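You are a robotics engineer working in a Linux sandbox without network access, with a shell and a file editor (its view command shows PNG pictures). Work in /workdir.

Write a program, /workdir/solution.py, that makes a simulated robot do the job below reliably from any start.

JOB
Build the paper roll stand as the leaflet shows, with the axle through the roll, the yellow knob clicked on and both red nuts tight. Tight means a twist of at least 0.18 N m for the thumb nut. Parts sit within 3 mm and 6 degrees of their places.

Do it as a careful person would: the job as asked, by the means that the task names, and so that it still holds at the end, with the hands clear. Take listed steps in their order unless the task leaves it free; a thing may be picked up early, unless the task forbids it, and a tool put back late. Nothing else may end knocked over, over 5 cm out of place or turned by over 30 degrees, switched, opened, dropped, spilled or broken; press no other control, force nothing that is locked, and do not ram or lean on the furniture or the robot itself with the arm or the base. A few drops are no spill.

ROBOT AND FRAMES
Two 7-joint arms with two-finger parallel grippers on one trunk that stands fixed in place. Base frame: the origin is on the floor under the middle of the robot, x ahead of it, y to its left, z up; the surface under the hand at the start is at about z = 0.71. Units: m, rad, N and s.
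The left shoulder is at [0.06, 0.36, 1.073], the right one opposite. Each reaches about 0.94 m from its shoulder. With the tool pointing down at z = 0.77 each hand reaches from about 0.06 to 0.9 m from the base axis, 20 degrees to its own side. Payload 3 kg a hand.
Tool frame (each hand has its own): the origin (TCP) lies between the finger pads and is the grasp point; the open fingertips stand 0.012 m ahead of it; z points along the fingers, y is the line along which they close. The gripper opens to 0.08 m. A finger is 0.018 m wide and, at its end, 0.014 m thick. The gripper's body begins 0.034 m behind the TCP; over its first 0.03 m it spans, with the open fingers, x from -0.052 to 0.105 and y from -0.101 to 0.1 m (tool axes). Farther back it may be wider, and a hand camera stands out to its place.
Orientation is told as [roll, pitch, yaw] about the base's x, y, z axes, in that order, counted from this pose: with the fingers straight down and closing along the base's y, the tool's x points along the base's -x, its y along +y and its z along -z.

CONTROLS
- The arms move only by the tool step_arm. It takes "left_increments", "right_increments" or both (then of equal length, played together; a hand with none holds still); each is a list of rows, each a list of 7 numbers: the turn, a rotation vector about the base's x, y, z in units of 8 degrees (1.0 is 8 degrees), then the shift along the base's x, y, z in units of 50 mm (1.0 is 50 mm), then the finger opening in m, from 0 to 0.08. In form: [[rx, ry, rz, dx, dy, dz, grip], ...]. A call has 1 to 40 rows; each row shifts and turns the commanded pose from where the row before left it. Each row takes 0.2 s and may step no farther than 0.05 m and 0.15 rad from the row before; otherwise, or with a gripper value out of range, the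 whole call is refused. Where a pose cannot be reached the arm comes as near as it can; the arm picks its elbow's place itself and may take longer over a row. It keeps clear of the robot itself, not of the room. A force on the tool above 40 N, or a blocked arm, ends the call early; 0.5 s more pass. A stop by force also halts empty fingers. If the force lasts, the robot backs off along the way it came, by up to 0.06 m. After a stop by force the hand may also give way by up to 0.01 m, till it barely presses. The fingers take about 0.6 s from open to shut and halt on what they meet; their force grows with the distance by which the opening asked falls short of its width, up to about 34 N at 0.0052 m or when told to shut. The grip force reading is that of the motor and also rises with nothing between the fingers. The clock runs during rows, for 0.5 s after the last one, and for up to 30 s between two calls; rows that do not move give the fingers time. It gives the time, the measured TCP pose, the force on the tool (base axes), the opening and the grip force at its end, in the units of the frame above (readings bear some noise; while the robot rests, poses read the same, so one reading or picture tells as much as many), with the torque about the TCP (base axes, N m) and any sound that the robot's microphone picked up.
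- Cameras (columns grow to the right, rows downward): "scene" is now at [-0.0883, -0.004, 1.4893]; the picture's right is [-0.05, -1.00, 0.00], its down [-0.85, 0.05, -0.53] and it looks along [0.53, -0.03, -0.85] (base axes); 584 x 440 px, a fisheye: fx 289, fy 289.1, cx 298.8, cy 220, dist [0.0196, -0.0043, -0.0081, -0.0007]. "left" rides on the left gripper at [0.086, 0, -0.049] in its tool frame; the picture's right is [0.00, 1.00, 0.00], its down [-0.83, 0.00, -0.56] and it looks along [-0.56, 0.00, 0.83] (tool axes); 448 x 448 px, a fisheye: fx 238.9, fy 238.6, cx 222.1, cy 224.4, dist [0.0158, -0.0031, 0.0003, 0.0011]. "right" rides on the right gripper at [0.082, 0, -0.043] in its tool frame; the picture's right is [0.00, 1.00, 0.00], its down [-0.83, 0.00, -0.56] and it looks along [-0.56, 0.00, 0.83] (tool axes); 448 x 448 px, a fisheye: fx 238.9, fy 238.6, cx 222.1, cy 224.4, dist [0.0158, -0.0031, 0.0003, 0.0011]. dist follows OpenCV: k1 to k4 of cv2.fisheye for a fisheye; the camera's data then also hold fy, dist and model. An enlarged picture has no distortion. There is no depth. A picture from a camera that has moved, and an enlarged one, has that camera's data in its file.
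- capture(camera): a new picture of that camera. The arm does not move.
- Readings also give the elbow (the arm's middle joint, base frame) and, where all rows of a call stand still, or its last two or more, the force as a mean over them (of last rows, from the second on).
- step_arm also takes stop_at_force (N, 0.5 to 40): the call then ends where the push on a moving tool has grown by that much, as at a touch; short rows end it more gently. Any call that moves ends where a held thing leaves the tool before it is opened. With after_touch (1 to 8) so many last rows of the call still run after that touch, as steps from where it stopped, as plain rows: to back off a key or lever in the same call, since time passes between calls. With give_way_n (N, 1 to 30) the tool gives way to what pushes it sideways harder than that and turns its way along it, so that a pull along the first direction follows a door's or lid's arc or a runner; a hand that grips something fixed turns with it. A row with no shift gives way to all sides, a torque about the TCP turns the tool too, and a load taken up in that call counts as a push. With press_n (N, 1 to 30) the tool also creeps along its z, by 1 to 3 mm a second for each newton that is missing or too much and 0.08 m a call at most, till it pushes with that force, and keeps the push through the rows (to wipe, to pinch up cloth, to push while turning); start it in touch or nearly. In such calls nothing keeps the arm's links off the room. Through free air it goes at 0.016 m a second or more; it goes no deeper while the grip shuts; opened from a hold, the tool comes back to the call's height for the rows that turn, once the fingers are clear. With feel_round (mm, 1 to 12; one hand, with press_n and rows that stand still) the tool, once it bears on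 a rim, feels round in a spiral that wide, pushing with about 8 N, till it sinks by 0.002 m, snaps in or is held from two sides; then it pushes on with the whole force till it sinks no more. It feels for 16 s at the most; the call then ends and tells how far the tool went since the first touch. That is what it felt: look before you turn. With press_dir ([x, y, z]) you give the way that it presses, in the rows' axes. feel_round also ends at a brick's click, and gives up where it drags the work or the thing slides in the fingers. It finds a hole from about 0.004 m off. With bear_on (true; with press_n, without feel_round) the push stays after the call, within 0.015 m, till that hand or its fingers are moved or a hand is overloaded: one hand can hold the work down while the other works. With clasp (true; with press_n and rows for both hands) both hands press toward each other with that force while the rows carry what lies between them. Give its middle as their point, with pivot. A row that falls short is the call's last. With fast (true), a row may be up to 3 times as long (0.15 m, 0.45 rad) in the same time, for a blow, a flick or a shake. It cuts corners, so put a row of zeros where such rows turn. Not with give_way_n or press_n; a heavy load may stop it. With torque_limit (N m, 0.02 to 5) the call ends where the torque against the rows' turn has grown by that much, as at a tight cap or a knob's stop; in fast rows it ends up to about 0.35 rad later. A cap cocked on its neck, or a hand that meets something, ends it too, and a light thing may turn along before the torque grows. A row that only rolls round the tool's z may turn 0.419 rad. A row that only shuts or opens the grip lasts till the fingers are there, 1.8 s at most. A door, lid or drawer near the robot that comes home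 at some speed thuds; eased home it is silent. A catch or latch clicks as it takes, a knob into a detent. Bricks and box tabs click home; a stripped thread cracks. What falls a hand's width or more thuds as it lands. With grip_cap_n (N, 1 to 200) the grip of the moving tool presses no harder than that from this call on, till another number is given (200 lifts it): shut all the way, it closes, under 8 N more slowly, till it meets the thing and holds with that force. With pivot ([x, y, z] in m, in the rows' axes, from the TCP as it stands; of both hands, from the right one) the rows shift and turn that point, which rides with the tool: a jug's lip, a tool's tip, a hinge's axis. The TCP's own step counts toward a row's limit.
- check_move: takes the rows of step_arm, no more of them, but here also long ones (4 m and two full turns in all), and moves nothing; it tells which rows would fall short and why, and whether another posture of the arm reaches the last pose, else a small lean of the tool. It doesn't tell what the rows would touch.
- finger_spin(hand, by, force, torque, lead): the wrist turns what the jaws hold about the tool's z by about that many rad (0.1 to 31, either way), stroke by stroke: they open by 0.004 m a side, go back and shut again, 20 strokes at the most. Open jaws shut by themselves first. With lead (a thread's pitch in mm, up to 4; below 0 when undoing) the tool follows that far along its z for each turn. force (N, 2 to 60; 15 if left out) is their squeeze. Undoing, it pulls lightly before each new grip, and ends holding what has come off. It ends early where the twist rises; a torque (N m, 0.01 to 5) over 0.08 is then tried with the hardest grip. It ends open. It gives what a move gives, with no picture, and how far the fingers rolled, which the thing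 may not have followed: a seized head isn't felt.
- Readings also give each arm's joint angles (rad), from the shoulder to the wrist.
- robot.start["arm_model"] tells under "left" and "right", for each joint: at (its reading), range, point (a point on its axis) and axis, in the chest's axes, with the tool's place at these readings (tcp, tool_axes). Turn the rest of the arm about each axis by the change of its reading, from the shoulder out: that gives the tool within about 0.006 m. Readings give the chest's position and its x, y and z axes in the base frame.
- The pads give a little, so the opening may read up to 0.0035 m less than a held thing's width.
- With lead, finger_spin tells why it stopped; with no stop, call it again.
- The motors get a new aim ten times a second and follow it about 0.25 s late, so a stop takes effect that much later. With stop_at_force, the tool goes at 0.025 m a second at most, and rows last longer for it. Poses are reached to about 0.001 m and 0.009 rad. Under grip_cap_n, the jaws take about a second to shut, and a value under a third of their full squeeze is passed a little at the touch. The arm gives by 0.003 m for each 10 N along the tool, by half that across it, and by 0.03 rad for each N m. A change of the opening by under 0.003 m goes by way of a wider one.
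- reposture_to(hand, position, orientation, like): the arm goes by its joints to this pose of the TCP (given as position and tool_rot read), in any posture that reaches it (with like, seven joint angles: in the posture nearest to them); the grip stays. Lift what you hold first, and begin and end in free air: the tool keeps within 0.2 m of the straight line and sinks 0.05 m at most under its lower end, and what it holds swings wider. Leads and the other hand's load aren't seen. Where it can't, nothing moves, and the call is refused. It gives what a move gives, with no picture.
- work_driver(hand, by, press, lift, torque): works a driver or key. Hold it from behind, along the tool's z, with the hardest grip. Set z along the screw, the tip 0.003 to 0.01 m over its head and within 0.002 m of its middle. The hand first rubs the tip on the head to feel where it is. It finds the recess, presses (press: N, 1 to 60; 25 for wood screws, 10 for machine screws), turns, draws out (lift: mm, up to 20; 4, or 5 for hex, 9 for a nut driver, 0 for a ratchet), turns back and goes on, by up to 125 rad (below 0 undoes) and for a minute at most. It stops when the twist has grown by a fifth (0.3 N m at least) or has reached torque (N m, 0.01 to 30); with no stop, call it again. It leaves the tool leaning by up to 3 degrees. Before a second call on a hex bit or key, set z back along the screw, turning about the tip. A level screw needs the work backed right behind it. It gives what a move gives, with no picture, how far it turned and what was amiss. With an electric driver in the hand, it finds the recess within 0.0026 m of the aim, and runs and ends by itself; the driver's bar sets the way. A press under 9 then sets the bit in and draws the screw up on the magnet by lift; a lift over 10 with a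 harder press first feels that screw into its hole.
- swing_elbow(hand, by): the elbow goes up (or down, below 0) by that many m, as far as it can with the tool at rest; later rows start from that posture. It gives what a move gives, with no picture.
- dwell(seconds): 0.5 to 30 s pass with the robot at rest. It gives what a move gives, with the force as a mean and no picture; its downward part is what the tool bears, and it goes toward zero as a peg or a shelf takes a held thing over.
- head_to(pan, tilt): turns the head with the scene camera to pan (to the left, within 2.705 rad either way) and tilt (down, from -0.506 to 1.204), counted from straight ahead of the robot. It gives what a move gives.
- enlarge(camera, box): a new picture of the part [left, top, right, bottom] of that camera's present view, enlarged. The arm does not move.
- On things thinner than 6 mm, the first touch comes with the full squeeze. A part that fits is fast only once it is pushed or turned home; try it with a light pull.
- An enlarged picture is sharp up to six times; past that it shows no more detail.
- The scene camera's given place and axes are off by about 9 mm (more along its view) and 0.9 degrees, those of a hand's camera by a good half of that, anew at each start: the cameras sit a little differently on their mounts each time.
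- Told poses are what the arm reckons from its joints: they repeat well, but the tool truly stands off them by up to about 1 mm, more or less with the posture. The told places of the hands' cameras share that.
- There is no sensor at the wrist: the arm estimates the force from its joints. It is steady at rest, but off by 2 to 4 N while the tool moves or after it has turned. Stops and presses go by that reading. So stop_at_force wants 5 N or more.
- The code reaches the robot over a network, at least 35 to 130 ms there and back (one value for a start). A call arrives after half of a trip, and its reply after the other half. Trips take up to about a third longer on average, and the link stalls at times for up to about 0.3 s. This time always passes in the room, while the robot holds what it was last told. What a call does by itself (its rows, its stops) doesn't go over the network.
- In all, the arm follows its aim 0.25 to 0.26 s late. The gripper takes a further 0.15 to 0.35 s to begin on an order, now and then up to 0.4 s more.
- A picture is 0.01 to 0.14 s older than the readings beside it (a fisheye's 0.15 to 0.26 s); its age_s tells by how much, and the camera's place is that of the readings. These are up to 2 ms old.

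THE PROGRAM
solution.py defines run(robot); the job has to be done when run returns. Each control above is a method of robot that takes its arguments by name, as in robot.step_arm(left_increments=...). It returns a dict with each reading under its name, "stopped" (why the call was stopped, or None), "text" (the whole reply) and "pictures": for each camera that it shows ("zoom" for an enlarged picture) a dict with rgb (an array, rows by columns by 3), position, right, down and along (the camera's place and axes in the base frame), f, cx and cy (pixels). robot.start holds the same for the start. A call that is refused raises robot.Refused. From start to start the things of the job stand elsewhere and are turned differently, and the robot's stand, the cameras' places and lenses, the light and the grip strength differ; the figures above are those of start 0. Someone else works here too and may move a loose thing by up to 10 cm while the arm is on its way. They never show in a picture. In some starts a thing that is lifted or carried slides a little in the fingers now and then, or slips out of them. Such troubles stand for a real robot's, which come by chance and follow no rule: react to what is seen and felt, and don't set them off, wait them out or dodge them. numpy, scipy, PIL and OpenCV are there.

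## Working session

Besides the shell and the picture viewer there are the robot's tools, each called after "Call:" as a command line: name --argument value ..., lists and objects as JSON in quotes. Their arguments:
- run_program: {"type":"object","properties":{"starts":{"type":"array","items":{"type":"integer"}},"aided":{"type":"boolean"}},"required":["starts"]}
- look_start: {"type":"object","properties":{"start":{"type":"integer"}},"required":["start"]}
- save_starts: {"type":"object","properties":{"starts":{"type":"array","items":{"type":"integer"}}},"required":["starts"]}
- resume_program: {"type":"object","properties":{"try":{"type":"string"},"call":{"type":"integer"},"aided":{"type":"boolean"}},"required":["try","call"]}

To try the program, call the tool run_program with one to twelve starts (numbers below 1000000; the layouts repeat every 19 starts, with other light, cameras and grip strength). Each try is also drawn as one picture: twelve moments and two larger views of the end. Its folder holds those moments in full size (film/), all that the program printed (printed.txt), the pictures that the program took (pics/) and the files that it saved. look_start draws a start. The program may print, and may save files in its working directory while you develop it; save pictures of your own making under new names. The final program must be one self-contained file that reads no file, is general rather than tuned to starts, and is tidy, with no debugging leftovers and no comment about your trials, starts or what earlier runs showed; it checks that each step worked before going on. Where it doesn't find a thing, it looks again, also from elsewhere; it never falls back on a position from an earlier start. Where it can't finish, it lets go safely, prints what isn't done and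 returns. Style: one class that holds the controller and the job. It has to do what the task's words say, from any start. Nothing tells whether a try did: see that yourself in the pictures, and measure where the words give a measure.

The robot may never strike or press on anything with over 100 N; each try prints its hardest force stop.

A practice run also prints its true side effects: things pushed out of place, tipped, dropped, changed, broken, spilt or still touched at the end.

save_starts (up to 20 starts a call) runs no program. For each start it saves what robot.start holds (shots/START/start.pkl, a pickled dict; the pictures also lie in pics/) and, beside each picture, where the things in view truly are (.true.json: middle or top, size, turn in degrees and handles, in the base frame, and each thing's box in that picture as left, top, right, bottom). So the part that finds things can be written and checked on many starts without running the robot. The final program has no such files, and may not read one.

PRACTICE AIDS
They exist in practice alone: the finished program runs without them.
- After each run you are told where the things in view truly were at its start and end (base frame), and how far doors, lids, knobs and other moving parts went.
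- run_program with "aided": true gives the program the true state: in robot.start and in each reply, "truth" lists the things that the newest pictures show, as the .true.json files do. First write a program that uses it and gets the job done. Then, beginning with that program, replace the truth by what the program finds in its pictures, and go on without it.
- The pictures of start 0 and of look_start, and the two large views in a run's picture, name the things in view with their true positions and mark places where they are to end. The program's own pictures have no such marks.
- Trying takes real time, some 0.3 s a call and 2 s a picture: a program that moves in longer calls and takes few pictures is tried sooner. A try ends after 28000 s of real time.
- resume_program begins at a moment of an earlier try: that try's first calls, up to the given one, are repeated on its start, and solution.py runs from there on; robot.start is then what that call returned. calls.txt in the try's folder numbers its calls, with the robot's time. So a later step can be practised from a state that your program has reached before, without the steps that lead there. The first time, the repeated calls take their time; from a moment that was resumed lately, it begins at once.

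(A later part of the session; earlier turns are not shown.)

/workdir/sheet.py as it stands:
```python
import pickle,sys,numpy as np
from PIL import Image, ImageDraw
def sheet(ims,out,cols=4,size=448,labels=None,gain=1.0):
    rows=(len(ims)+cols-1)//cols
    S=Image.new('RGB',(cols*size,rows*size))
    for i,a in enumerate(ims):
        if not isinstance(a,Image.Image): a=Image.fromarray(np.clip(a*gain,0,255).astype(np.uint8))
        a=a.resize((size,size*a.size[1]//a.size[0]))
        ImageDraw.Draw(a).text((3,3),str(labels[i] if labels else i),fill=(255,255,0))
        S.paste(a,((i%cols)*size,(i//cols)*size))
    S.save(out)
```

Call:
run_program --starts '[68,87,62,64,67,70,73,74,78,79,82,90]'

```text
start 68: the program ran to its end; ended at 1183 s after 656 calls; force stops 0; side effects: none; picture: runs/058_start68/film.png
truly, at the start (base frame, m): roll stand board middle [0.707, 0.017, 0.731], turned 167.0 degrees; forked side piece middle [0.72, -0.291, 0.72], turned 26.0 degrees; forked side piece middle [0.732, -0.38, 0.72], turned 26.0 degrees; wooden axle middle [0.6, 0.322, 0.729], turned -177.0 degrees; drawing paper roll middle [0.668, 0.326, 0.742], turned -177.0 degrees; pen ledge middle [0.819, 0.387, 0.729], turned 88.0 degrees; paper clamp bar middle [0.551, 0.319, 0.726], turned -87.0 degrees; thumb nut middle [0.677, -0.162, 0.718], turned 154.0 degrees; thumb nut middle [0.557, -0.184, 0.718], turned -154.0 degrees; axle knob middle [0.602, -0.405, 0.724], turned -84.0 degrees; large black parts tray middle [0.674, 0.327, 0.719], turned -87.0 degrees; small black parts tray middle [0.688, -0.339, 0.715], turned -85.0 degrees; pine green marker cap middle [0.987, -0.34, 0.826], turned -74.0 degrees; roll stand leaflet middle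 [0.998, 0.365, 0.843], turned -91.0 degrees; emerald green marker cap middle [0.933, -0.197, 0.716], turned -77.0 degrees; salmon marker cap middle [0.999, -0.33, 0.829], turned -101.0 degrees
truly, at the end (base frame, m): roll stand board middle [0.589, -0.038, 0.731], turned -106.0 degrees; forked side piece middle [0.655, 0.062, 0.769], turned 74.0 degrees; forked side piece middle [0.592, -0.159, 0.769], turned -106.0 degrees; wooden axle middle [0.624, -0.046, 0.775], turned 164.0 degrees; drawing paper roll middle [0.624, -0.047, 0.771], turned 87.0 degrees; pen ledge middle [0.623, -0.048, 0.82], turned 74.0 degrees; paper clamp bar middle [0.539, -0.024, 0.735], turned -106.0 degrees; thumb nut middle [0.573, 0.096, 0.748], turned -55.0 degrees; thumb nut middle [0.505, -0.144, 0.748], turned -165.0 degrees; axle knob middle [0.586, -0.179, 0.775], turned -16.0 degrees
The stand is built.

start 87: the program ran to its end; ended at 1150 s after 598 calls; force stops 0; side effects: none; picture: runs/058_start87/film.png
truly, at the start (base frame, m): roll stand board middle [0.707, 0.017, 0.731], turned 167.0 degrees; forked side piece middle [0.72, -0.291, 0.72], turned 26.0 degrees; forked side piece middle [0.732, -0.38, 0.72], turned 26.0 degrees; wooden axle middle [0.6, 0.322, 0.729], turned -177.0 degrees; drawing paper roll middle [0.668, 0.326, 0.742], turned -177.0 degrees; pen ledge middle [0.819, 0.387, 0.729], turned 88.0 degrees; paper clamp bar middle [0.551, 0.319, 0.726], turned -87.0 degrees; thumb nut middle [0.677, -0.162, 0.718], turned 154.0 degrees; thumb nut middle [0.557, -0.184, 0.718], turned -154.0 degrees; axle knob middle [0.602, -0.405, 0.724], turned -84.0 degrees; large black parts tray middle [0.674, 0.327, 0.719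], turned -87.0 degrees; small black parts tray middle [0.688, -0.339, 0.715], turned -85.0 degrees
truly, at the end (base frame, m): roll stand board middle [0.587, -0.04, 0.731], turned -106.0 degrees; forked side piece middle [0.652, 0.061, 0.769], turned 74.0 degrees; forked side piece middle [0.591, -0.159, 0.769], turned -106.0 degrees; wooden axle middle [0.623, -0.046, 0.775], turned 165.0 degrees; drawing paper roll middle [0.622, -0.049, 0.771], turned 34.0 degrees; pen ledge middle [0.621, -0.049, 0.82], turned 74.0 degrees; paper clamp bar middle [0.537, -0.026, 0.735], turned -106.0 degrees; thumb nut middle [0.571, 0.095, 0.748], turned -67.0 degrees; thumb nut middle [0.504, -0.146, 0.748], turned 170.0 degrees; axle knob middle [0.586, -0.179, 0.775], turned -15.0 degrees
The stand is built.

start 62: the program ran to its end; ended at 951 s after 508 calls; force stops 0; side effects: none; picture: runs/058_start62/film.png
truly, at the start (base frame, m): roll stand board middle [0.496, -0.076, 0.731], turned -88.0 degrees; forked side piece middle [0.496, -0.32, 0.72], turned 15.0 degrees; forked side piece middle [0.524, -0.406, 0.72], turned 15.0 degrees; wooden axle middle [0.413, 0.28, 0.729], turned 177.0 degrees; drawing paper roll middle [0.481, 0.277, 0.742], turned 177.0 degrees; pen ledge middle [0.594, 0.293, 0.729], turned 73.0 degrees; paper clamp bar middle [0.363, 0.283, 0.726], turned -93.0 degrees; thumb nut middle [0.371, -0.519, 0.718], turned -127.0 degrees; thumb nut middle [0.351, -0.183, 0.718], turned 144.0 degrees; axle knob middle [0.427, -0.543, 0.72], turned 4.0 degrees; pine green marker cap middle [0.787, -0.39, 0.826], turned -74.0 degrees; small black parts tray middle [0.473, -0.373, 0.715], turned -75.0 degrees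; salmon marker cap middle [0.799, -0.38, 0.829], turned -101.0 degrees; yellow marker cap middle [0.812, -0.372, 0.825], turned -96.0 degrees; emerald green marker cap middle [0.733, -0.247, 0.716], turned -77.0 degrees; lilac marker cap middle [0.785, -0.431, 0.82], turned 26.0 degrees
truly, at the end (base frame, m): roll stand board middle [0.493, -0.068, 0.731], turned -89.0 degrees; forked side piece middle [0.53, -0.182, 0.769], turned 91.0 degrees; forked side piece middle [0.527, 0.047, 0.769], turned 91.0 degrees; wooden axle middle [0.528, -0.065, 0.775], turned -180.0 degrees; drawing paper roll middle [0.528, -0.068, 0.771], turned -180.0 degrees; pen ledge middle [0.528, -0.067, 0.82], turned 91.0 degrees; paper clamp bar middle [0.441, -0.069, 0.735], turned -90.0 degrees; thumb nut middle [0.44, 0.056, 0.748], turned -148.0 degrees; thumb nut middle [0.442, -0.194, 0.748], turned 154.0 degrees; axle knob middle [0.53, -0.203, 0.775], turned -180.0 degrees; small black parts tray middle [0.473, -0.373, 0.715], turned -75.0 degrees
The stand is built.

start 64: the program ran to its end; ended at 984 s after 524 calls; force stops 0; side effects: none; picture: runs/058_start64/film.png
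truly, at the start (base frame, m): roll stand board middle [0.471, 0.053, 0.731], turned -74.0 degrees; forked side piece middle [0.522, -0.245, 0.72], turned -64.0 degrees; forked side piece middle [0.54, -0.333, 0.72], turned -64.0 degrees; wooden axle middle [0.416, 0.415, 0.729], turned -176.0 degrees; drawing paper roll middle [0.484, 0.419, 0.742], turned -176.0 degrees; pen ledge middle [0.61, 0.377, 0.729], turned -96.0 degrees; paper clamp bar middle [0.366, 0.412, 0.726], turned -86.0 degrees; thumb nut middle [0.404, -0.326, 0.722], turned -78.0 degrees; thumb nut middle [0.328, -0.275, 0.718], turned 123.0 degrees; axle knob middle [0.311, 0.004, 0.72], turned -125.0 degrees; pine green marker cap middle [0.787, -0.241, 0.826], turned -74.0 degrees; salmon marker cap middle [0.799, -0.23, 0.829], turned -101.0 degrees; lilac marker cap middle [0.785, -0.281, 0.82], turned 26.0 degrees; mint green marker cap middle [0.799, -0.273, 0.823], turned 41.0 degrees; yellow marker cap middle [0.812, -0.222, 0.825], turned -96.0 degrees; turquoise marker cap middle [0.827, -0.224, 0.825], turned -79.0 degrees
truly, at the end (base frame, m): roll stand board middle [0.477, 0.037, 0.731], turned -91.0 degrees; forked side piece middle [0.512, -0.078, 0.769], turned 89.0 degrees; forked side piece middle [0.514, 0.152, 0.769], turned 89.0 degrees; wooden axle middle [0.513, 0.04, 0.775], turned 179.0 degrees; drawing paper roll middle [0.513, 0.038, 0.771], turned 68.0 degrees; pen ledge middle [0.512, 0.037, 0.82], turned -91.0 degrees; paper clamp bar middle [0.426, 0.038, 0.735], turned -91.0 degrees; thumb nut middle [0.427, 0.163, 0.748], turned -102.0 degrees; thumb nut middle [0.424, -0.087, 0.748], turned 76.0 degrees; axle knob middle [0.511, -0.098, 0.775],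 turned -1.0 degrees; large black parts tray middle [0.49, 0.42, 0.719], turned -86.0 degrees
The stand is built.

start 67: the program ran to its end; ended at 1029 s after 564 calls; force stops 0; side effects: none; picture: runs/058_start67/film.png
truly, at the start (base frame, m): roll stand board middle [0.569, -0.027, 0.731], turned -94.0 degrees; forked side piece middle [0.57, -0.294, 0.72], turned 5.0 degrees; forked side piece middle [0.575, -0.384, 0.72], turned 5.0 degrees; wooden axle middle [0.488, 0.334, 0.729], turned 175.0 degrees; drawing paper roll middle [0.556, 0.329, 0.742], turned 175.0 degrees; pen ledge middle [0.69, 0.395, 0.729], turned 80.0 degrees; paper clamp bar middle [0.438, 0.339, 0.726], turned -95.0 degrees; thumb nut middle [0.383, -0.221, 0.718], turned 101.0 degrees; thumb nut middle [0.561, -0.48, 0.718], turned 48.0 degrees; axle knob middle [0.445, -0.351, 0.724], turned 69.0 degrees; small black parts tray middle [0.534, -0.34, 0.715], turned -89.0 degrees; pine green marker cap middle [0.837, -0.341, 0.826], turned -74.0 degrees; salmon marker cap middle [0.849, -0.33, 0.829], turned -101.0 degrees; lilac marker cap middle [0.835, -0.381, 0.82], turned 26.0 degrees; large black parts tray middle [0.562, 0.328, 0.719], turned -95.0 degrees; mint green marker cap middle [0.849, -0.373, 0.823], turned 41.0 degrees
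truly, at the end (base frame, m): roll stand board middle [0.567, -0.017, 0.731], turned -95.0 degrees; forked side piece middle [0.592, -0.135, 0.769], turned 85.0 degrees; forked side piece middle [0.613, 0.094, 0.769], turned 85.0 degrees; wooden axle middle [0.603, -0.018, 0.775], turned 175.0 degrees; drawing paper roll middle [0.603, -0.02, 0.771], turned -109.0 degrees; pen ledge middle [0.602, -0.02, 0.82], turned 85.0 degrees; paper clamp bar middle [0.516, -0.012, 0.735], turned -95.0 degrees; thumb nut middle [0.504, -0.137, 0.748], turned 105.0 degrees; thumb nut middle [0.527, 0.112, 0.748], turned -23.0 degrees; axle knob middle [0.59, -0.155, 0.775], turned -5.0 degrees
Trouble: the fork2 is not where it was.
The stand is built.

start 70: the program ran to its end; ended at 1128 s after 608 calls; force stops 0; side effects: none; picture: runs/058_start70/film.png
truly, at the start (base frame, m): roll stand board middle [0.455, -0.045, 0.731], turned -168.0 degrees; forked side piece middle [0.409, -0.3, 0.72], turned 1.0 degrees; forked side piece middle [0.414, -0.39, 0.72], turned 1.0 degrees; wooden axle middle [0.395, 0.311, 0.729], turned -175.0 degrees; drawing paper roll middle [0.463, 0.318, 0.742], turned -175.0 degrees; pen ledge middle [0.553, 0.326, 0.729], turned -85.0 degrees; paper clamp bar middle [0.345, 0.307, 0.726], turned -85.0 degrees; thumb nut middle [0.415, -0.183, 0.718], turned -163.0 degrees; thumb nut middle [0.256, -0.181, 0.718], turned -120.0 degrees; axle knob middle [0.327, -0.197, 0.72], turned 49.0 degrees; roll stand leaflet middle [0.76, 0.353, 0.843], turned -91.0 degrees; pine green marker cap middle [0.737, -0.34, 0.826], turned -74.0 degrees; salmon marker cap middle [0.749, -0.33, 0.829], turned -101.0 degrees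; yellow marker cap middle [0.762, -0.322, 0.825], turned -96.0 degrees; turquoise marker cap middle [0.777, -0.323, 0.825], turned -79.0 degrees; lilac marker cap middle [0.735, -0.381, 0.82], turned 26.0 degrees
truly, at the end (base frame, m): roll stand board middle [0.463, -0.032, 0.731], turned -95.0 degrees; forked side piece middle [0.508, 0.08, 0.769], turned 85.0 degrees; forked side piece middle [0.489, -0.149, 0.769], turned 85.0 degrees; wooden axle middle [0.499, -0.033, 0.775], turned 175.0 degrees; drawing paper roll middle [0.499, -0.034, 0.771], turned -54.0 degrees; pen ledge middle [0.498, -0.035, 0.82], turned -95.0 degrees; paper clamp bar middle [0.41, -0.027, 0.735], turned -95.0 degrees; thumb nut middle [0.4, -0.152, 0.748], turned 151.0 degrees; thumb nut middle [0.422, 0.097, 0.748], turned -135.0 degrees; axle knob middle [0.487, -0.171, 0.775], turned 175.0 degrees; small black parts tray middle [0.373, -0.346, 0.715], turned -89.0 degrees; large black parts tray middle [0.469, 0.318, 0.719], turned -85.0 degrees
Trouble: the left arm does not unwind.
Trouble: the axle does not go through the roll.
The stand is built.

start 73: the program ran to its end; ended at 1173 s after 680 calls; force stops 0; side effects: none; picture: runs/058_start73/film.png
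truly, at the start (base frame, m): roll stand board middle [0.582, -0.009, 0.731], turned -8.0 degrees; forked side piece middle [0.579, -0.296, 0.72], turned 0.0 degrees; forked side piece middle [0.579, -0.386, 0.72], turned -1.0 degrees; wooden axle middle [0.469, 0.328, 0.729], turned -167.0 degrees; drawing paper roll middle [0.536, 0.344, 0.742], turned -167.0 degrees; pen ledge middle [0.628, 0.391, 0.729], turned -71.0 degrees; paper clamp bar middle [0.42, 0.318, 0.726], turned -77.0 degrees; thumb nut middle [0.415, -0.314, 0.718], turned -35.0 degrees; thumb nut middle [0.453, -0.157, 0.718], turned 86.0 degrees; axle knob middle [0.524, -0.167, 0.72], turned -6.0 degrees; pine green marker cap middle [0.837, -0.34, 0.826], turned -74.0 degrees; salmon marker cap middle [0.849, -0.33, 0.829], turned -101.0 degrees; yellow marker cap middle [0.862, -0.322, 0.825], turned -96.0 degrees; lilac marker cap middle [0.835, -0.381, 0.82], turned 26.0 degrees; turquoise marker cap middle [0.877, -0.323, 0.825], turned -79.0 degrees; mint green marker cap middle [0.849, -0.373, 0.823], turned 41.0 degrees
truly, at the end (base frame, m): roll stand board middle [0.528, -0.036, 0.731], turned -90.0 degrees; forked side piece middle [0.565, -0.15, 0.769], turned 90.0 degrees; forked side piece middle [0.563, 0.079, 0.769], turned 90.0 degrees; wooden axle middle [0.564, -0.033, 0.775], turned -179.0 degrees; drawing paper roll middle [0.564, -0.036, 0.771], turned -88.0 degrees; pen ledge middle [0.564, -0.035, 0.82], turned -90.0 degrees; paper clamp bar middle [0.476, -0.036, 0.735], turned -90.0 degrees; thumb nut middle [0.477, -0.161, 0.748], turned -69.0 degrees; thumb nut middle [0.476, 0.089, 0.748], turned 79.0 degrees; axle knob middle [0.565, -0.171, 0.775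], turned 1.0 degrees; large black parts tray middle [0.541, 0.345, 0.719], turned -77.0 degrees
Trouble: a part slipped out of the fingers.
The stand is built.

start 74: the program ran to its end; ended at 1021 s after 535 calls; force stops 0; side effects: none; picture: runs/058_start74/film.png
truly, at the start (base frame, m): roll stand board middle [0.607, -0.068, 0.731], turned -88.0 degrees; forked side piece middle [0.595, -0.316, 0.72], turned 2.0 degrees; forked side piece middle [0.602, -0.406, 0.72], turned 2.0 degrees; wooden axle middle [0.533, 0.352, 0.729], turned 173.0 degrees; drawing paper roll middle [0.601, 0.344, 0.742], turned 173.0 degrees; pen ledge middle [0.707, 0.279, 0.729], turned -104.0 degrees; paper clamp bar middle [0.484, 0.359, 0.726], turned -97.0 degrees; thumb nut middle [0.403, -0.254, 0.718], turned -97.0 degrees; thumb nut middle [0.472, -0.144, 0.718], turned 141.0 degrees; axle knob middle [0.424, -0.009, 0.72], turned 38.0 degrees; large black parts tray middle [0.607, 0.344, 0.719], turned -97.0 degrees; small black parts tray middle [0.56, -0.362, 0.715], turned -88.0 degrees; pine green marker cap middle [0.887, -0.34, 0.826], turned -74.0 degrees; emerald green marker cap middle [0.833, -0.197, 0.716], turned -77.0 degrees; salmon marker cap middle [0.899, -0.33, 0.829], turned -101.0 degrees; rose pink marker cap middle [0.847, -0.189, 0.716], turned -79.0 degrees
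truly, at the end (base frame, m): roll stand board middle [0.581, -0.024, 0.731], turned -92.0 degrees; forked side piece middle [0.613, -0.14, 0.769], turned 88.0 degrees; forked side piece middle [0.622, 0.09, 0.769], turned 88.0 degrees; wooden axle middle [0.617, -0.023, 0.775], turned 178.0 degrees; drawing paper roll middle [0.617, -0.026, 0.771], turned 84.0 degrees; pen ledge middle [0.617, -0.025, 0.82], turned -92.0 degrees; paper clamp bar middle [0.53, -0.021, 0.735], turned -93.0 degrees; thumb nut middle [0.524, -0.146, 0.748], turned -93.0 degrees; thumb nut middle [0.535, 0.103, 0.748], turned 76.0 degrees; axle knob middle [0.612, -0.161, 0.775], turned 178.0 degrees; small black parts tray middle [0.56, -0.362, 0.715], turned -88.0 degrees
The stand is built.

start 78: the program ran to its end; ended at 1015 s after 538 calls; force stops 0; side effects: none; picture: runs/058_start78/film.png
truly, at the start (base frame, m): roll stand board middle [0.625, 0.055, 0.731], turned -85.0 degrees; forked side piece middle [0.615, -0.236, 0.72], turned -74.0 degrees; forked side piece middle [0.618, -0.326, 0.72], turned -74.0 degrees; wooden axle middle [0.543, 0.416, 0.729], turned -175.0 degrees; drawing paper roll middle [0.611, 0.422, 0.742], turned -175.0 degrees; pen ledge middle [0.701, 0.43, 0.729], turned -85.0 degrees; paper clamp bar middle [0.493, 0.412, 0.726], turned -85.0 degrees; thumb nut middle [0.453, 0.084, 0.718], turned -102.0 degrees; thumb nut middle [0.426, -0.36, 0.718], turned -32.0 degrees; axle knob middle [0.437, -0.301, 0.72], turned -58.0 degrees; large black parts tray middle [0.617, 0.423, 0.719], turned -85.0 degrees; small black parts tray middle [0.578, -0.281, 0.715], turned -91.0 degrees; pine green marker cap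 middle [0.887, -0.241, 0.826], turned -74.0 degrees; lilac marker cap middle [0.885, -0.281, 0.82], turned 26.0 degrees
truly, at the end (base frame, m): roll stand board middle [0.622, 0.064, 0.731], turned -87.0 degrees; forked side piece middle [0.664, -0.049, 0.769], turned 93.0 degrees; forked side piece middle [0.652, 0.18, 0.769], turned 93.0 degrees; wooden axle middle [0.658, 0.067, 0.775], turned -177.0 degrees; drawing paper roll middle [0.657, 0.066, 0.771], turned -177.0 degrees; pen ledge middle [0.657, 0.066, 0.82], turned -87.0 degrees; paper clamp bar middle [0.57, 0.06, 0.735], turned -87.0 degrees; thumb nut middle [0.564, 0.186, 0.748], turned -137.0 degrees; thumb nut middle [0.577, -0.064, 0.748], turned -73.0 degrees; axle knob middle [0.665, -0.071, 0.775], turned 3.0 degrees
The stand is built.

start 79: the program ran to its end; ended at 1085 s after 561 calls; force stops 1, the hardest at 40 N; side effects: none; picture: runs/058_start79/film.png
truly, at the start (base frame, m): roll stand board middle [0.41, 0.107, 0.731], turned 75.0 degrees; forked side piece middle [0.465, -0.163, 0.72], turned -110.0 degrees; forked side piece middle [0.482, -0.251, 0.72], turned -110.0 degrees; wooden axle middle [0.36, 0.489, 0.729], turned 178.0 degrees; drawing paper roll middle [0.428, 0.487, 0.742], turned 178.0 degrees; pen ledge middle [0.579, 0.229, 0.725], turned 85.0 degrees; paper clamp bar middle [0.31, 0.491, 0.726], turned -92.0 degrees; thumb nut middle [0.361, -0.295, 0.722], turned -97.0 degrees; thumb nut middle [0.276, -0.119, 0.718], turned 146.0 degrees; axle knob middle [0.254, -0.191, 0.72], turned 25.0 degrees; large black parts tray middle [0.434, 0.487, 0.719], turned -92.0 degrees; small black parts tray middle [0.436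, -0.212, 0.715], turned -82.0 degrees; roll stand leaflet middle [0.737, 0.495, 0.843], turned -89.0 degrees; pine green marker cap middle [0.737, -0.191, 0.826], turned -74.0 degrees; emerald green marker cap middle [0.683, -0.047, 0.716], turned -77.0 degrees; salmon marker cap middle [0.749, -0.18, 0.829], turned -101.0 degrees
truly, at the end (base frame, m): roll stand board middle [0.412, 0.095, 0.731], turned -102.0 degrees; forked side piece middle [0.471, 0.2, 0.769], turned 78.0 degrees; forked side piece middle [0.422, -0.024, 0.769], turned -102.0 degrees; wooden axle middle [0.447, 0.093, 0.775], turned 168.0 degrees; drawing paper roll middle [0.446, 0.087, 0.771], turned -122.0 degrees; pen ledge middle [0.446, 0.089, 0.82], turned 78.0 degrees; paper clamp bar middle [0.36, 0.107, 0.735], turned -102.0 degrees; thumb nut middle [0.387, 0.229, 0.748], turned 142.0 degrees; thumb nut middle [0.334, -0.016, 0.748], turned 122.0 degrees; axle knob middle [0.418, -0.042, 0.775], turned 168.0 degrees; large black parts tray middle [0.436, 0.487, 0.719], turned -92.0 degrees
Trouble: the nut2 cannot be turned.
Trouble: the left hand did not arrive (it fell short).
The stand is built.

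start 82: the program ran to its end; ended at 944 s after 496 calls; force stops 0; side effects: none; picture: runs/058_start82/film.png
truly, at the start (base frame, m): roll stand board middle [0.512, 0.027, 0.731], turned -87.0 degrees; forked side piece middle [0.521, -0.205, 0.72], turned 0.0 degrees; forked side piece middle [0.524, -0.295, 0.72], turned 0.0 degrees; wooden axle middle [0.432, 0.437, 0.729], turned 176.0 degrees; drawing paper roll middle [0.5, 0.433, 0.742], turned 176.0 degrees; pen ledge middle [0.609, 0.39, 0.729], turned -97.0 degrees; paper clamp bar middle [0.382, 0.441, 0.726], turned -94.0 degrees; thumb nut middle [0.388, 0.042, 0.718], turned -47.0 degrees; thumb nut middle [0.336, -0.203, 0.718], turned -124.0 degrees; axle knob middle [0.351, -0.062, 0.72], turned -29.0 degrees; pine green marker cap middle [0.787, -0.241, 0.826], turned -74.0 degrees; salmon marker cap middle [0.799, -0.23, 0.829], turned -101.0 degrees; yellow marker cap middle [0.812, -0.222, 0.825], turned -96.0 degrees; lilac marker cap middle [0.785, -0.281, 0.82], turned 26.0 degrees; mint green marker cap middle [0.799, -0.273, 0.823], turned 41.0 degrees; turquoise marker cap middle [0.827, -0.224, 0.825], turned -79.0 degrees
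truly, at the end (base frame, m): roll stand board middle [0.511, 0.029, 0.731], turned -89.0 degrees; forked side piece middle [0.549, -0.085, 0.769], turned 91.0 degrees; forked side piece middle [0.544, 0.144, 0.769], turned 91.0 degrees; wooden axle middle [0.546, 0.033, 0.775], turned -179.0 degrees; drawing paper roll middle [0.547, 0.028, 0.771], turned 66.0 degrees; pen ledge middle [0.546, 0.029, 0.82], turned -89.0 degrees; paper clamp bar middle [0.458, 0.028, 0.735], turned -89.0 degrees; thumb nut middle [0.457, 0.153, 0.748], turned -77.0 degrees; thumb nut middle [0.461, -0.097, 0.748], turned -114.0 degrees; axle knob middle [0.549, -0.105, 0.775], turned -179.0 degrees; large black parts tray middle [0.507, 0.433, 0.719], turned -94.0 degrees
The stand is built.

start 90: the program ran to its end; ended at 1033 s after 566 calls; force stops 1, the hardest at 40 N; side effects: none; picture: runs/058_start90/film.png
truly, at the start (base frame, m): roll stand board middle [0.489, 0.114, 0.731], turned -88.0 degrees; forked side piece middle [0.501, -0.155, 0.72], turned 0.0 degrees; forked side piece middle [0.505, -0.245, 0.72], turned 0.0 degrees; wooden axle middle [0.397, 0.454, 0.729], turned -179.0 degrees; drawing paper roll middle [0.466, 0.455, 0.742], turned -179.0 degrees; pen ledge middle [0.557, 0.456, 0.729], turned -89.0 degrees; paper clamp bar middle [0.348, 0.454, 0.726], turned -89.0 degrees; thumb nut middle [0.318, 0.202, 0.718], turned -113.0 degrees; thumb nut middle [0.515, -0.349, 0.718], turned -110.0 degrees; axle knob middle [0.363, -0.042, 0.72], turned 74.0 degrees; small black parts tray middle [0.465, -0.2, 0.715], turned -90.0 degrees; large black parts tray middle [0.472, 0.455, 0.719], turned -89.0 degrees; emerald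 green marker cap middle [0.733, -0.047, 0.716], turned -77.0 degrees; pine green marker cap middle [0.787, -0.191, 0.826], turned -74.0 degrees; salmon marker cap middle [0.799, -0.18, 0.829], turned -101.0 degrees; rose pink marker cap middle [0.747, -0.039, 0.716], turned -79.0 degrees
truly, at the end (base frame, m): roll stand board middle [0.485, 0.122, 0.731], turned -89.0 degrees; forked side piece middle [0.523, 0.007, 0.769], turned 91.0 degrees; forked side piece middle [0.52, 0.237, 0.769], turned 91.0 degrees; wooden axle middle [0.521, 0.126, 0.775], turned -179.0 degrees; drawing paper roll middle [0.521, 0.123, 0.771], turned 1.0 degrees; pen ledge middle [0.521, 0.122, 0.82], turned -89.0 degrees; paper clamp bar middle [0.432, 0.121, 0.735], turned -89.0 degrees; thumb nut middle [0.435, -0.004, 0.748], turned -102.0 degrees; thumb nut middle [0.432, 0.246, 0.748], turned -135.0 degrees; axle knob middle [0.523, -0.012, 0.775], turned -179.0 degrees; large black parts tray middle [0.472, 0.455, 0.719], turned -89.0 degrees
Trouble: the fork2 does not go down into its slot.
The stand is built.
```

```bash
cd /workdir; cat off.py | head -30; for r in 79 90 70; do echo "=== $r"; grep -n -B7 -A3 '^!!' runs/058_start$r/log.txt | cut -c1-330; done
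```

```text
"offline helpers: load source + logs"
import glob,pickle,json,sys,types
exec(''.join(open(f).read() for f in sorted(glob.glob('/workdir/src/[0-9]*.py')))+'\n'+open('/workdir/dev.py').read())
from sheet import sheet
print=builtins.print
START=pickle.load(open('/workdir/shots/0/start.pkl','rb'))
def load(path):
    l=pickle.load(open(path+'/log.pkl','rb'))
    for v in l['views']:
        if v.rgb.ndim<3: v.rgb=cv2.imdecode(v.rgb,1)
        v.contrast=contrast_image(v.rgb)
    s=StandBuilder(types.SimpleNamespace(start=START))
    return s,l
def refit(s,l,n,spreads=None):
    f=l['fits'][n-1]; s.where=dict(f['where']); s.correction=dict(f['corr']); s.mounted=dict(f.get('mounted',{})); s.held=dict(f.get('held',s.held)); s.reading=f.get('reading',s.reading)
    return s.fit([l['views'][i] for i in f['views']],spreads or f['spreads'],*f['a'],**f['k'])
def truth(n):
    T={}
    for c in ('left','right','scene'):
        cur=json.load(open(f'/workdir/shots/{n%19}/pics/000_{c}.true.json'))['things']
        for t in cur: T[(t['name'],tuple(t['centre']))]=t
    return list(T.values())
def tune(name,make,p,cases,steps=(.6,.3,.15)):
    "coordinate descent on shape parameters; cases = [(run,[fit numbers])]"
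    L=[(load('runs/'+r),ns) for r,ns in cases]
    def score(p):
        SHAPES[name].solids=make(**p); tot=0
        for (s,l),ns in L:
            for n in ns:
                refit(s,l,n)
=== 79
199- #508 t=946 step_arm {'grip_cap_n': 10} l [387.3 226.1 756.3] F[-1.5  0.7  1.7] T[ 0.05 -0.06 -0.04] o35.9 
200- #509 t=961 step_arm {'grip_cap_n': 10} l [387.6 226.3 756.7] F[-1.5  1.2  0.7] T[ 0.   -0.12 -0.21] o35.9 
201- meas 157-157 #510 nut2 0.87 [ 0.4 -0.  -0.8] [-0.   0.2 -0. ] | board 0.90 [-1.1  1.7  0.1] [ 0.   0.  -0.1]
202- #512 t=976 step_arm {'grip_cap_n': 10} l [389.6 227.5 756.6] F[-0.1  0.5  0.1] T[-0.01  0.03 -0.06] o35.5 
203- #513 t=991 step_arm {'grip_cap_n': 10} l [390.  227.1 756.6] F[-0.8  0.4 -0.2] T[ 0.04 -0.16 -0.09] o35.7 
204- meas 158-158 #514 nut2 0.86 [ 1.  -0.5 -1.1] [-0.   0.3 -0. ] | board 0.90 [ 0.7  0.1 -0. ] [ 0.  -0.  -1.4]
205- #516 t=1005 step_arm {'grip_cap_n': 10} l [392.5 227.6 756.2] F[-0.9  1.6  0.9] T[-0.02 -0.25  0.08] o26.4 stops so far: 1, the hardest at 40 N stopped in row 33 (left hand): the force on the tool passed its limit at 40 N (the readings are from after the stop); the commanded pose is now the measured one
206:!! ['mount_nut:1662', 'tighten:1650', 'spin:1613']
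207->>> Trouble: the nut2 cannot be turned.
208-== T1 call 516 t=1005
209-recover {'left': None, 'right': None} set()
210- #517 t=1008 dwell {'seconds': 2} stops so far: 1, the hardest at 40 N
211- #519 t=1010 step_arm {} l [392.7 227.9 806. ] F[ 0.2  1.1 -1.2] T[-0.04 -0.02 -0.06] o26.0 stops so far: 1, the hardest at 40 N stopped in row 4 (left hand): the held thing left the tool; the commanded pose is now the measured one
212-recovered {'left': None, 'right': None}
213- meas 159-159 #527 board 0.90 [ 0.  -5.6 -0.2] [ 0.  -0.1  0.5]
214- #528 t=1026 step_arm {'stop_at_force': 9} l [391.4 227.2 776.6] F[-1.5  0.1  1.7] T[ 0.01 -0.17  0.15] o39.7 stops so far: 1, the hardest at 40 N stopped in row 3 (left hand): the force on the tool changed by as much as was asked; the commanded pose now lies on the row's line, as far along as the tool got
215- meas 160-160 #529 nut2 0.88 [-0.6  0.2 -0.3] [-0.1 -0.   0. ] | board 0.90 [-0.6 -0.2  0.3] [-0.   0.1 -0.1]
216:!! ['mount_nut:1662', 'tighten:1650', 'spin:1609', 'move:472']
217->>> Trouble: the left hand did not arrive (it fell short).
218-== T2 call 530 t=1027
219-recover {'left': None, 'right': None} set()
=== 90
49- #141 t=243 reposture_to {'hand': 'right'} r [ 357.  -563.6 1060. ] F[ 0.4 -1.1 -2.6] T[ 0.35  0.02 -0.13] o69.2[-0.6  -0.4  -0.    2.48  0.    1.33  0.  ] 
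50- meas 32-34 #145 fork2 0.84/0.84/0.84 [-2.5 -0.1  2.3] [ 0.3  1.2 -0.3] | board 0.87/0.87 [-0.6 -1.2  0.5] [-0.   0.1  0.1]
51- meas 35-37 #148 fork2 0.74/0.74/0.73 [ 1.6 -0.1 -1.6] [-0.2 -1.4  0.2] | board 0.87/0.87 [ 0.6  0.3 -0.4] [ 0.  -0.1 -0.4]
52- meas 38-40 #150 fork2 0.76/0.76/0.76 [ 0.   0.3 -0.1] [-0.  -0.2 -0. ] | board 0.88/0.88 [ 0.  -0.1 -0.1] [ 0. -0. -0.]
53-  lined [ 0.45 -0.45 -0.26]
54- #151 t=254 step_arm {'press_n': 10} l [528.2   0.4 816.6] F[0.1 1.2 9.9] T[-0.03  0.07  0.06] o53.2 
55- #152 t=256 step_arm {'press_n': 12} l [528.4  -0.4 816.5] F[-1.4  2.3 11.4] T[-0.04  0.06 -0.02] o53.2 
56:!! ['mount_fork:1279']
57->>> Trouble: the fork2 does not go down into its slot.
58-== T1 call 152 t=256
59-recover {'left': 'fork2', 'right': None} set()
=== 70
63-  seat fork2 [-0.4 -0.8  0.4] [ 0.  -0.4 -0.1]
64-== 4 call 173 t=298
65-== begin mount_roll ()
66- meas 48-48 #177 roll 0.90 [-1.   1.3 -0.3] [-0.   0.2 -0.1]
67- meas 49-49 #182 axle 0.85 [-1.   0.6  0.1] [ 0.  -0.  -0.1]
68- meas 50-50 #184 axle 0.81 [-0.2  0.4 -0. ] [0. 0. 0.]
69- #186 t=311 step_arm {'stop_at_force': 9} l [384.1 444.3 731. ] F[-1.2 -1.2  0.9] T[ 0.18 -0.17 -0.06] o39.3 
70:!! ['mount_roll:1413', 'thread_roll:1403', 'aim_axle:1367', 'go:551', 'park:580']
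71->>> Trouble: the left arm does not unwind.
72-== T1 call 203 t=338
73-recover {'left': 'axle', 'right': None} set()
--
76-recovered {'left': 'axle', 'right': None}
77- meas 51-53 #219 axle 0.25/0.85/0.71 [10.4  0.1 -4.9] [-0.  13.5  0. ] | roll 0.89/0.86 [ 1.5 -2.6 -0.2] [-0.  -0.2  0.3]
78- meas 54-56 #223 axle 0.74/0.74/0.73 [-1.2  0.5  0.6] [0. 0. 0.] | roll 0.90/0.90 [ 0.3 -0.6 -0. ] [ 0.  -0.  -0.1]
79- meas 57-59 #226 axle 0.72/0.72/0.72 [0.  0.1 0.1] [0.  0.1 0. ] | roll 0.90/0.90 [ 0.  -0.   0.1] [-0.  0. -0.]
80-  lined [ 0.15 -0.42  0.06]
81- #227 t=378 step_arm {'stop_at_force': 9} l [428.3 687.6 744.4] F[ 0.1 -0.2  0.6] T[ 0.24  0.   -0.06] o26.8 
82- meas 60-62 #228 roll 0.58/0.90/0.90 [ 8.6  1.1 -0. ] [ 0.   0.1 -0.1]
83:!! ['mount_roll:1413', 'thread_roll:1404', 'push_axle:1382']
84->>> Trouble: the axle does not go through the roll.
85-== T2 call 228 t=378
86-recover {'left': 'axle', 'right': None} set()
```

```bash
cd /workdir && for r in runs/058_*; do echo "$r $(grep wrench $r/log.txt | awk '{print $2, $(NF-1), $NF}' | tr '\n' ';')"; done; grep -h "seat ledge" runs/058_*/log.txt | cut -c1-90
```

```text
runs/058_start62 12.0 -0.0 False;11.5 0.22 True;11.5 0.34 False;12.2 0.0 False;11.1 0.31 True;
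runs/058_start64 11.7 0.0 False;10.9 0.47 False;11.0 0.0 False;11.0 0.17 True;11.0 0.28 True;
runs/058_start67 12.1 0.0 False;11.4 0.27 True;11.4 0.24 True;12.6 0.32 True;
runs/058_start68 11.5 -0.0 False;10.1 0.34 True;11.6 -0.0 False;11.0 0.27 True;11.5 0.23 True;
runs/058_start70 12.0 -0.0 False;11.3 0.64 False;12.0 0.0 False;11.1 0.42 False;
runs/058_start73 13.0 -0.0 False;10.7 0.0 False;9.5 0.38 False;11.4 -0.0 False;10.7 0.29 True;10.4 0.25 True;
runs/058_start74 11.8 0.0 False;11.4 0.61 False;12.5 0.44 True;
runs/058_start78 12.3 0.0 False;11.7 0.35 True;12.6 0.69 False;
runs/058_start79 11.8 -0.0 False;9.6 0.72 False;11.3 0.76 False;
runs/058_start82 11.0 0.0 False;11.3 0.41 False;12.5 -0.0 False;11.0 0.65 False;
runs/058_start87 11.6 0.0 False;9.7 0.41 False;11.7 0.0 False;11.2 0.66 False;
runs/058_start90 12.4 0.0 False;11.5 0.42 False;12.4 0.0 False;11.2 0.42 False;
  seat ledge [0.4 1.6 0.5] [-0.2 -0.2 -0.3]
  seat ledge [-0.6  0.1  0.1] [-0.5 -0.2 -0.2]
  seat ledge [0.8 1.5 0.6] [ 0.6 -0.   0. ]
  seat ledge [-0.6 -0.4  0.1] [-0.5 -0.4 -0.1]
  seat ledge [0.6 1.1 0.5] [-0.5 -0.1 -0.3]
  seat ledge [-0.3 -3.7  0.2] [-1.   0.1  0. ]
  seat ledge [0.1 1.5 0.4] [0.3 0.  0. ]
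  seat ledge [0.8 0.3 0.2] [-0.7  0.1  0.3]
  seat ledge [0.3 0.8 0.3] [ 0.3 -0.1  0. ]
  seat ledge [0.6 0.  0.5] [-0.1  0.2  0.3]
  seat ledge [-0.2  0.9  0.5] [ 0.5 -0.1  0. ]
  seat ledge [ 0.5 -0.2  0.4] [-0.1  0.   0. ]
  seat ledge [0.6 1.7 1. ] [-0.1  0.  -0.2]
  seat ledge [0.4 0.5 0.2] [-0.4  0.1  0.2]
  seat ledge [0.1 1.9 0.8] [-0.1 -0.1 -0.2]
  seat ledge [-0.1 -0.   0.5] [-0.4  0.2  0.1]
  seat ledge [1.3 1.7 1. ] [-0.1  0.  -0.3]
  seat ledge [-0.3  0.4 -0.2] [-0.9  0.1  0.2]
  seat ledge [1.1 1.8 0.3] [ 0.1 -0.  -0.1]
  seat ledge [ 0.1  0.5 -0.2] [-0.5 -0.2 -0.1]
  seat ledge [0.3 2.4 0.4] [ 0.3 -0.1  0. ]
  seat ledge [ 0.6 -0.3  0.2] [-0.7  0.2  0.1]
  seat ledge [0.4 1.4 0.8] [-0.2 -0.2 -0.1]
  seat ledge [-0.8 -0.1  0.5] [-0.5 -0.4 -0.1]
```

```bash
cd /workdir && sed -n 185,235p runs/058_start79/log.txt | cut -c1-260; echo; sed -n 59,80p runs/058_start90/log.txt | cut -c1-300; grep -n "hardest" runs/058_start90/log.txt | head -2 | cut -c1-330; grep -B3 -A3 "seat ledge" runs/058_start67/log.txt | cut -c1-200 | tail -12
```

```text
 meas 150-152 #485 nut2 0.88/0.89/0.88 [ 0.1  0.3 -0.2] [-0.  0.  0.] | board 0.82/0.82 [-0.1 -0.5  0.1] [-0.1  0.   0. ]
  lined [-0.22 -0.18  0.38]
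 #486 t=846 step_arm {'stop_at_force': 9} r [382.9 224.4 776.7] F[-1.3 -0.5 -1.1] T[-0.06 -0.2   0.11] o26.8 
 #487 t=848 step_arm {'press_n': 5} r [382.5 224.6 767.8] F[-3.8 -5.   7.4] T[-0.04  0.06  0.06] o26.6 
 #488 t=851 step_arm {'press_n': 4} r [382.8 226.  767.9] F[-2.9  0.8  4.9] T[ 0.03  0.01 -0.09] o26.6 
 meas 153-153 #496 board 0.90 [-0.5  1.5 -0.2] [ 0.1 -0.1 -0. ]
 #497 t=870 step_arm {'stop_at_force': 9} l [384.7 224.4 758.7] F[-0.2  0.  -0.7] T[ 0.1  -0.06 -0.12] o40.5 
 meas 154-154 #498 nut2 0.86 [-0.6 -0.1  1.5] [-0.   0.1 -0. ] | board 0.89 [-0.6  0.2  0.3] [-0.   0.1 -0.1]
 #500 t=886 step_arm {'grip_cap_n': 10} l [385.3 224.7 759.4] F[-0.2  1.2 -0.9] T[-0.05 -0.09 -0.09] o35.9 
 #501 t=901 step_arm {'grip_cap_n': 10} l [385.8 225.2 759.5] F[-0.3  1.7 -0.8] T[-0.11 -0.06 -0.05] o35.5 
 meas 155-155 #502 nut2 0.87 [ 0.1 -0.2 -1.5] [-0.   0.1 -0. ] | board 0.90 [ 0.  0. -0.] [ 0.  -0.  -0.7]
 #504 t=917 step_arm {'grip_cap_n': 10} l [387.3 225.8 758.2] F[0.8 0.  0.3] T[ 0.12  0.03 -0.1 ] o35.7 
 #505 t=931 step_arm {'grip_cap_n': 10} l [387.7 226.  758.6] F[0.5 1.  0.2] T[-0.13  0.03 -0.06] o35.7 
 meas 156-156 #506 nut2 0.87 [-0.8  0.  -2. ] [-0.1  0.  -0. ] | board 0.90 [-0.7  0.1 -0. ] [-0. -0.  0.]
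 #508 t=946 step_arm {'grip_cap_n': 10} l [387.3 226.1 756.3] F[-1.5  0.7  1.7] T[ 0.05 -0.06 -0.04] o35.9 
 #509 t=961 step_arm {'grip_cap_n': 10} l [387.6 226.3 756.7] F[-1.5  1.2  0.7] T[ 0.   -0.12 -0.21] o35.9 
 meas 157-157 #510 nut2 0.87 [ 0.4 -0.  -0.8] [-0.   0.2 -0. ] | board 0.90 [-1.1  1.7  0.1] [ 0.   0.  -0.1]
 #512 t=976 step_arm {'grip_cap_n': 10} l [389.6 227.5 756.6] F[-0.1  0.5  0.1] T[-0.01  0.03 -0.06] o35.5 
 #513 t=991 step_arm {'grip_cap_n': 10} l [390.  227.1 756.6] F[-0.8  0.4 -0.2] T[ 0.04 -0.16 -0.09] o35.7 
 meas 158-158 #514 nut2 0.86 [ 1.  -0.5 -1.1] [-0.   0.3 -0. ] | board 0.90 [ 0.7  0.1 -0. ] [ 0.  -0.  -1.4]
 #516 t=1005 step_arm {'grip_cap_n': 10} l [392.5 227.6 756.2] F[-0.9  1.6  0.9] T[-0.02 -0.25  0.08] o26.4 stops so far: 1, the hardest at 40 N stopped in row 33 (left hand): the force on the tool passed its limit at 40 N (the readings are from after the stop
!! ['mount_nut:1662', 'tighten:1650', 'spin:1613']
>>> Trouble: the nut2 cannot be turned.
== T1 call 516 t=1005
recover {'left': None, 'right': None} set()
 #517 t=1008 dwell {'seconds': 2} stops so far: 1, the hardest at 40 N
 #519 t=1010 step_arm {} l [392.7 227.9 806. ] F[ 0.2  1.1 -1.2] T[-0.04 -0.02 -0.06] o26.0 stops so far: 1, the hardest at 40 N stopped in row 4 (left hand): the held thing left the tool; the commanded pose is now the measured one
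recovered {'left': None, 'right': None}
 meas 159-159 #527 board 0.90 [ 0.  -5.6 -0.2] [ 0.  -0.1  0.5]
 #528 t=1026 step_arm {'stop_at_force': 9} l [391.4 227.2 776.6] F[-1.5  0.1  1.7] T[ 0.01 -0.17  0.15] o39.7 stops so far: 1, the hardest at 40 N stopped in row 3 (left hand): the force on the tool changed by as much as was asked; the commanded pose now lies 
 meas 160-160 #529 nut2 0.88 [-0.6  0.2 -0.3] [-0.1 -0.   0. ] | board 0.90 [-0.6 -0.2  0.3] [-0.   0.1 -0.1]
!! ['mount_nut:1662', 'tighten:1650', 'spin:1609', 'move:472']
>>> Trouble: the left hand did not arrive (it fell short).
== T2 call 530 t=1027
recover {'left': None, 'right': None} set()
 #531 t=1030 dwell {'seconds': 2} stops so far: 1, the hardest at 40 N
recovered {'left': None, 'right': None}
 meas 161-161 #541 board 0.90 [ 0.4  0.4 -0.3] [ 0.  -0.1  0.1]
 #542 t=1048 step_arm {'stop_at_force': 9} l [386.4 227.  755.2] F[-0.2  0.9  0.7] T[-0.06  0.06  0.07] o39.7 stops so far: 1, the hardest at 40 N
 meas 162-162 #543 nut2 0.87 [-0.7 -0.3  0.3] [-0.  0. -0.] | board 0.88 [-0.1 -0.2  0.2] [-0.1  0.1 -0.1]
 #546 t=1066 step_arm {'grip_cap_n': 10} l [386.2 229.  756.8] F[0.8 1.2 0. ] T[-0.12  0.09 -0.14] o35.9 stops so far: 1, the hardest at 40 N
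  wrench 11.3 [25.5 25.5 25.5 25.5 25.5 36.5] [-0.17  0.34  0.43  0.26  0.64 -0.12] 0.76 False
== 11 call 555 t=1076
== begin inspect ()
 meas 163-163 #559 ledge 0.87 [ 1.4 -2.1 -0.2] [-0.9  0.2 -1.1] | board 0.88 [ 0.8 -2.5  0.1] [-0.   0.  -1.3]
  seat ledge [-0.3  0.4 -0.2] [-0.9  0.1  0.2]
== 12 call 559 t=1080
== begin clear_hands ()
== 13 call 561 t=1085
>>> The stand is built.
max rss 160 MB, cpu 62 s

recover {'left': 'fork2', 'right': None} set()
 #153 t=259 dwell {'seconds': 2} 
 #154 t=260 step_arm {'stop_at_force': 15} l [525.5   1.9 819.4] F[ 1.5 -2.  -1. ] T[ 0.01 -0.1   0.22] o53.2 
recovered {'left': 'fork2', 'right': None}
 meas 41-43 #160 fork2 0.65/0.78/0.79 [-10.5  -0.3   1.3] [ 0.2 -0.6  0.4] | board 0.87/0.87 [-1.4 -1.9  0.4] [-0.   0.2 -0.1]
 meas 44-46 #162 fork2 0.77/0.77/0.77 [ 0.8 -0.4 -0.4] [0.4 0.  0.1] | board 0.87/0.87 [ 0.8  0.9 -0.3] [ 0.  -0.2 -0.4]
 meas 47-49 #165 fork2 0.78/0.78/0.78 [-0.1  0.3 -0. ] [ 0.1 -0.2 -0. ] | board 0.88/0.87 [-0.1 -0.2 -0.1] [0.  0.  0.1]
 meas 50-52 #167 fork2 0.77/0.77/0.78 [-0.2 -0.5 -0.3] [ 0.  0. -0.] | board 0.87/0.87 [ 0.   0.1 -0. ] [ 0.  0. -0.]
  lined [ 0.15 -0.09  0.12]
 #168 t=275 step_arm {'press_n': 10} l [525.9   1.2 816.6] F[0.8 1.4 9.1] T[ 0.18 -0.05  0.32] o53.2 
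 #169 t=276 step_arm {'press_n': 12} l [526.1   0.8 816.5] F[-0.2  1.1 11.4] T[ 0.08 -0.07  0.34] o53.2 
 meas 53-53 #173 fork2 0.80 [ 0.3 -0.4  0.8] [ 0.2 -0.5 -0.1] | board 0.91 [ 0.2 -0.5 -0. ] [-0.   0.   0.2]
  seat fork2 [ 0.4 -0.5  0.7] [-0.  -0.5 -0.1]
== 4 call 173 t=281
== begin mount_roll ()
 meas 54-54 #177 roll 0.89 [-1.5  2.2 -0.2] [-0.   0.3 -0.1]
 meas 55-55 #183 axle 0.85 [-0.9  2.5  0. ] [-0.   0.3 -0.1]
 meas 56-56 #185 axle 0.84 [ 0.7  0.3 -0. ] [-0.   0.1 -0. ]
 #187 t=296 step_arm {'stop_at_force': 9} l [396.1 585.7 732.4] F[0.2 0.7 0.5] T[-0.05  0.01 -0.05] o39.3 
 meas 57-59 #195 axle 0.87/0.87/0.87 [-0.  -0.3 -1.1] [-0.   2.7  0. ] | roll 0.90/0.90 [ 1.3  0.8 -0.9] [ 0.  -0.5 -0.1]
 meas 60-62 #199 axle 0.88/0.86/0.88 [ 0.1  0.7 -0. ] [0.  0.2 0.1] | roll 0.86/0.86 [-1.3  1.5 -2. ] [0.  0.4 0.2]
 meas 63-65 #202 axle 0.88/0.86/0.88 [-0.1 -0.4 -0.1] [-0.  0.  0.] | roll 0.84/0.84 [-0.1 -0.2 -0.2] [ 0. -0. -0.]
217: #551 t=1015 step_arm {} l [431.9 245.9 756.1] F[-1.1  0.8 -0.5] T[-0.01  0.13  0.17] o27.2 stops so far: 1, the hardest at 40 N stopped in row 1 (left hand): the force on the tool passed its limit at 40 N (the readings are from after the stop); the commanded pose is now the measured one
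  seat ledge [0.6 1.1 0.5] [-0.5 -0.1 -0.3]
== 8 call 344 t=522
== begin mount_bar ()
 meas 123-123 #351 bar 0.82 [-2.8  1.4  0. ] [-0.  0.  0.]
--
 meas 182-184 #551 board 0.72/0.72/0.72 [-0.6  4.1  0.9] [-0.   0.  -0.1]
 examine ledge views 123 True [601.8 -19.1 812.4] [ -1.    0.1 -95.2] 0.65 0.84
 fit 185 #561 v[123, 124] ledge 0.84 [-0.  0.  0.] [-0. -0.  0.] [0.82, 0.85]
  seat ledge [-0.3 -3.7  0.2] [-1.   0.1  0. ]
== 12 call 561 t=1021
== begin clear_hands ()
 #564 t=1029 reposture_to {'hand': 'left'} l [ 357.2  563.1 1059.7] F[ 1.5  2.2 -1.8] T[-0.2  -0.07  0.06] o35.9[-0.6  -0.4   0.    2.48 -0.    1.33  0.  ] 
```

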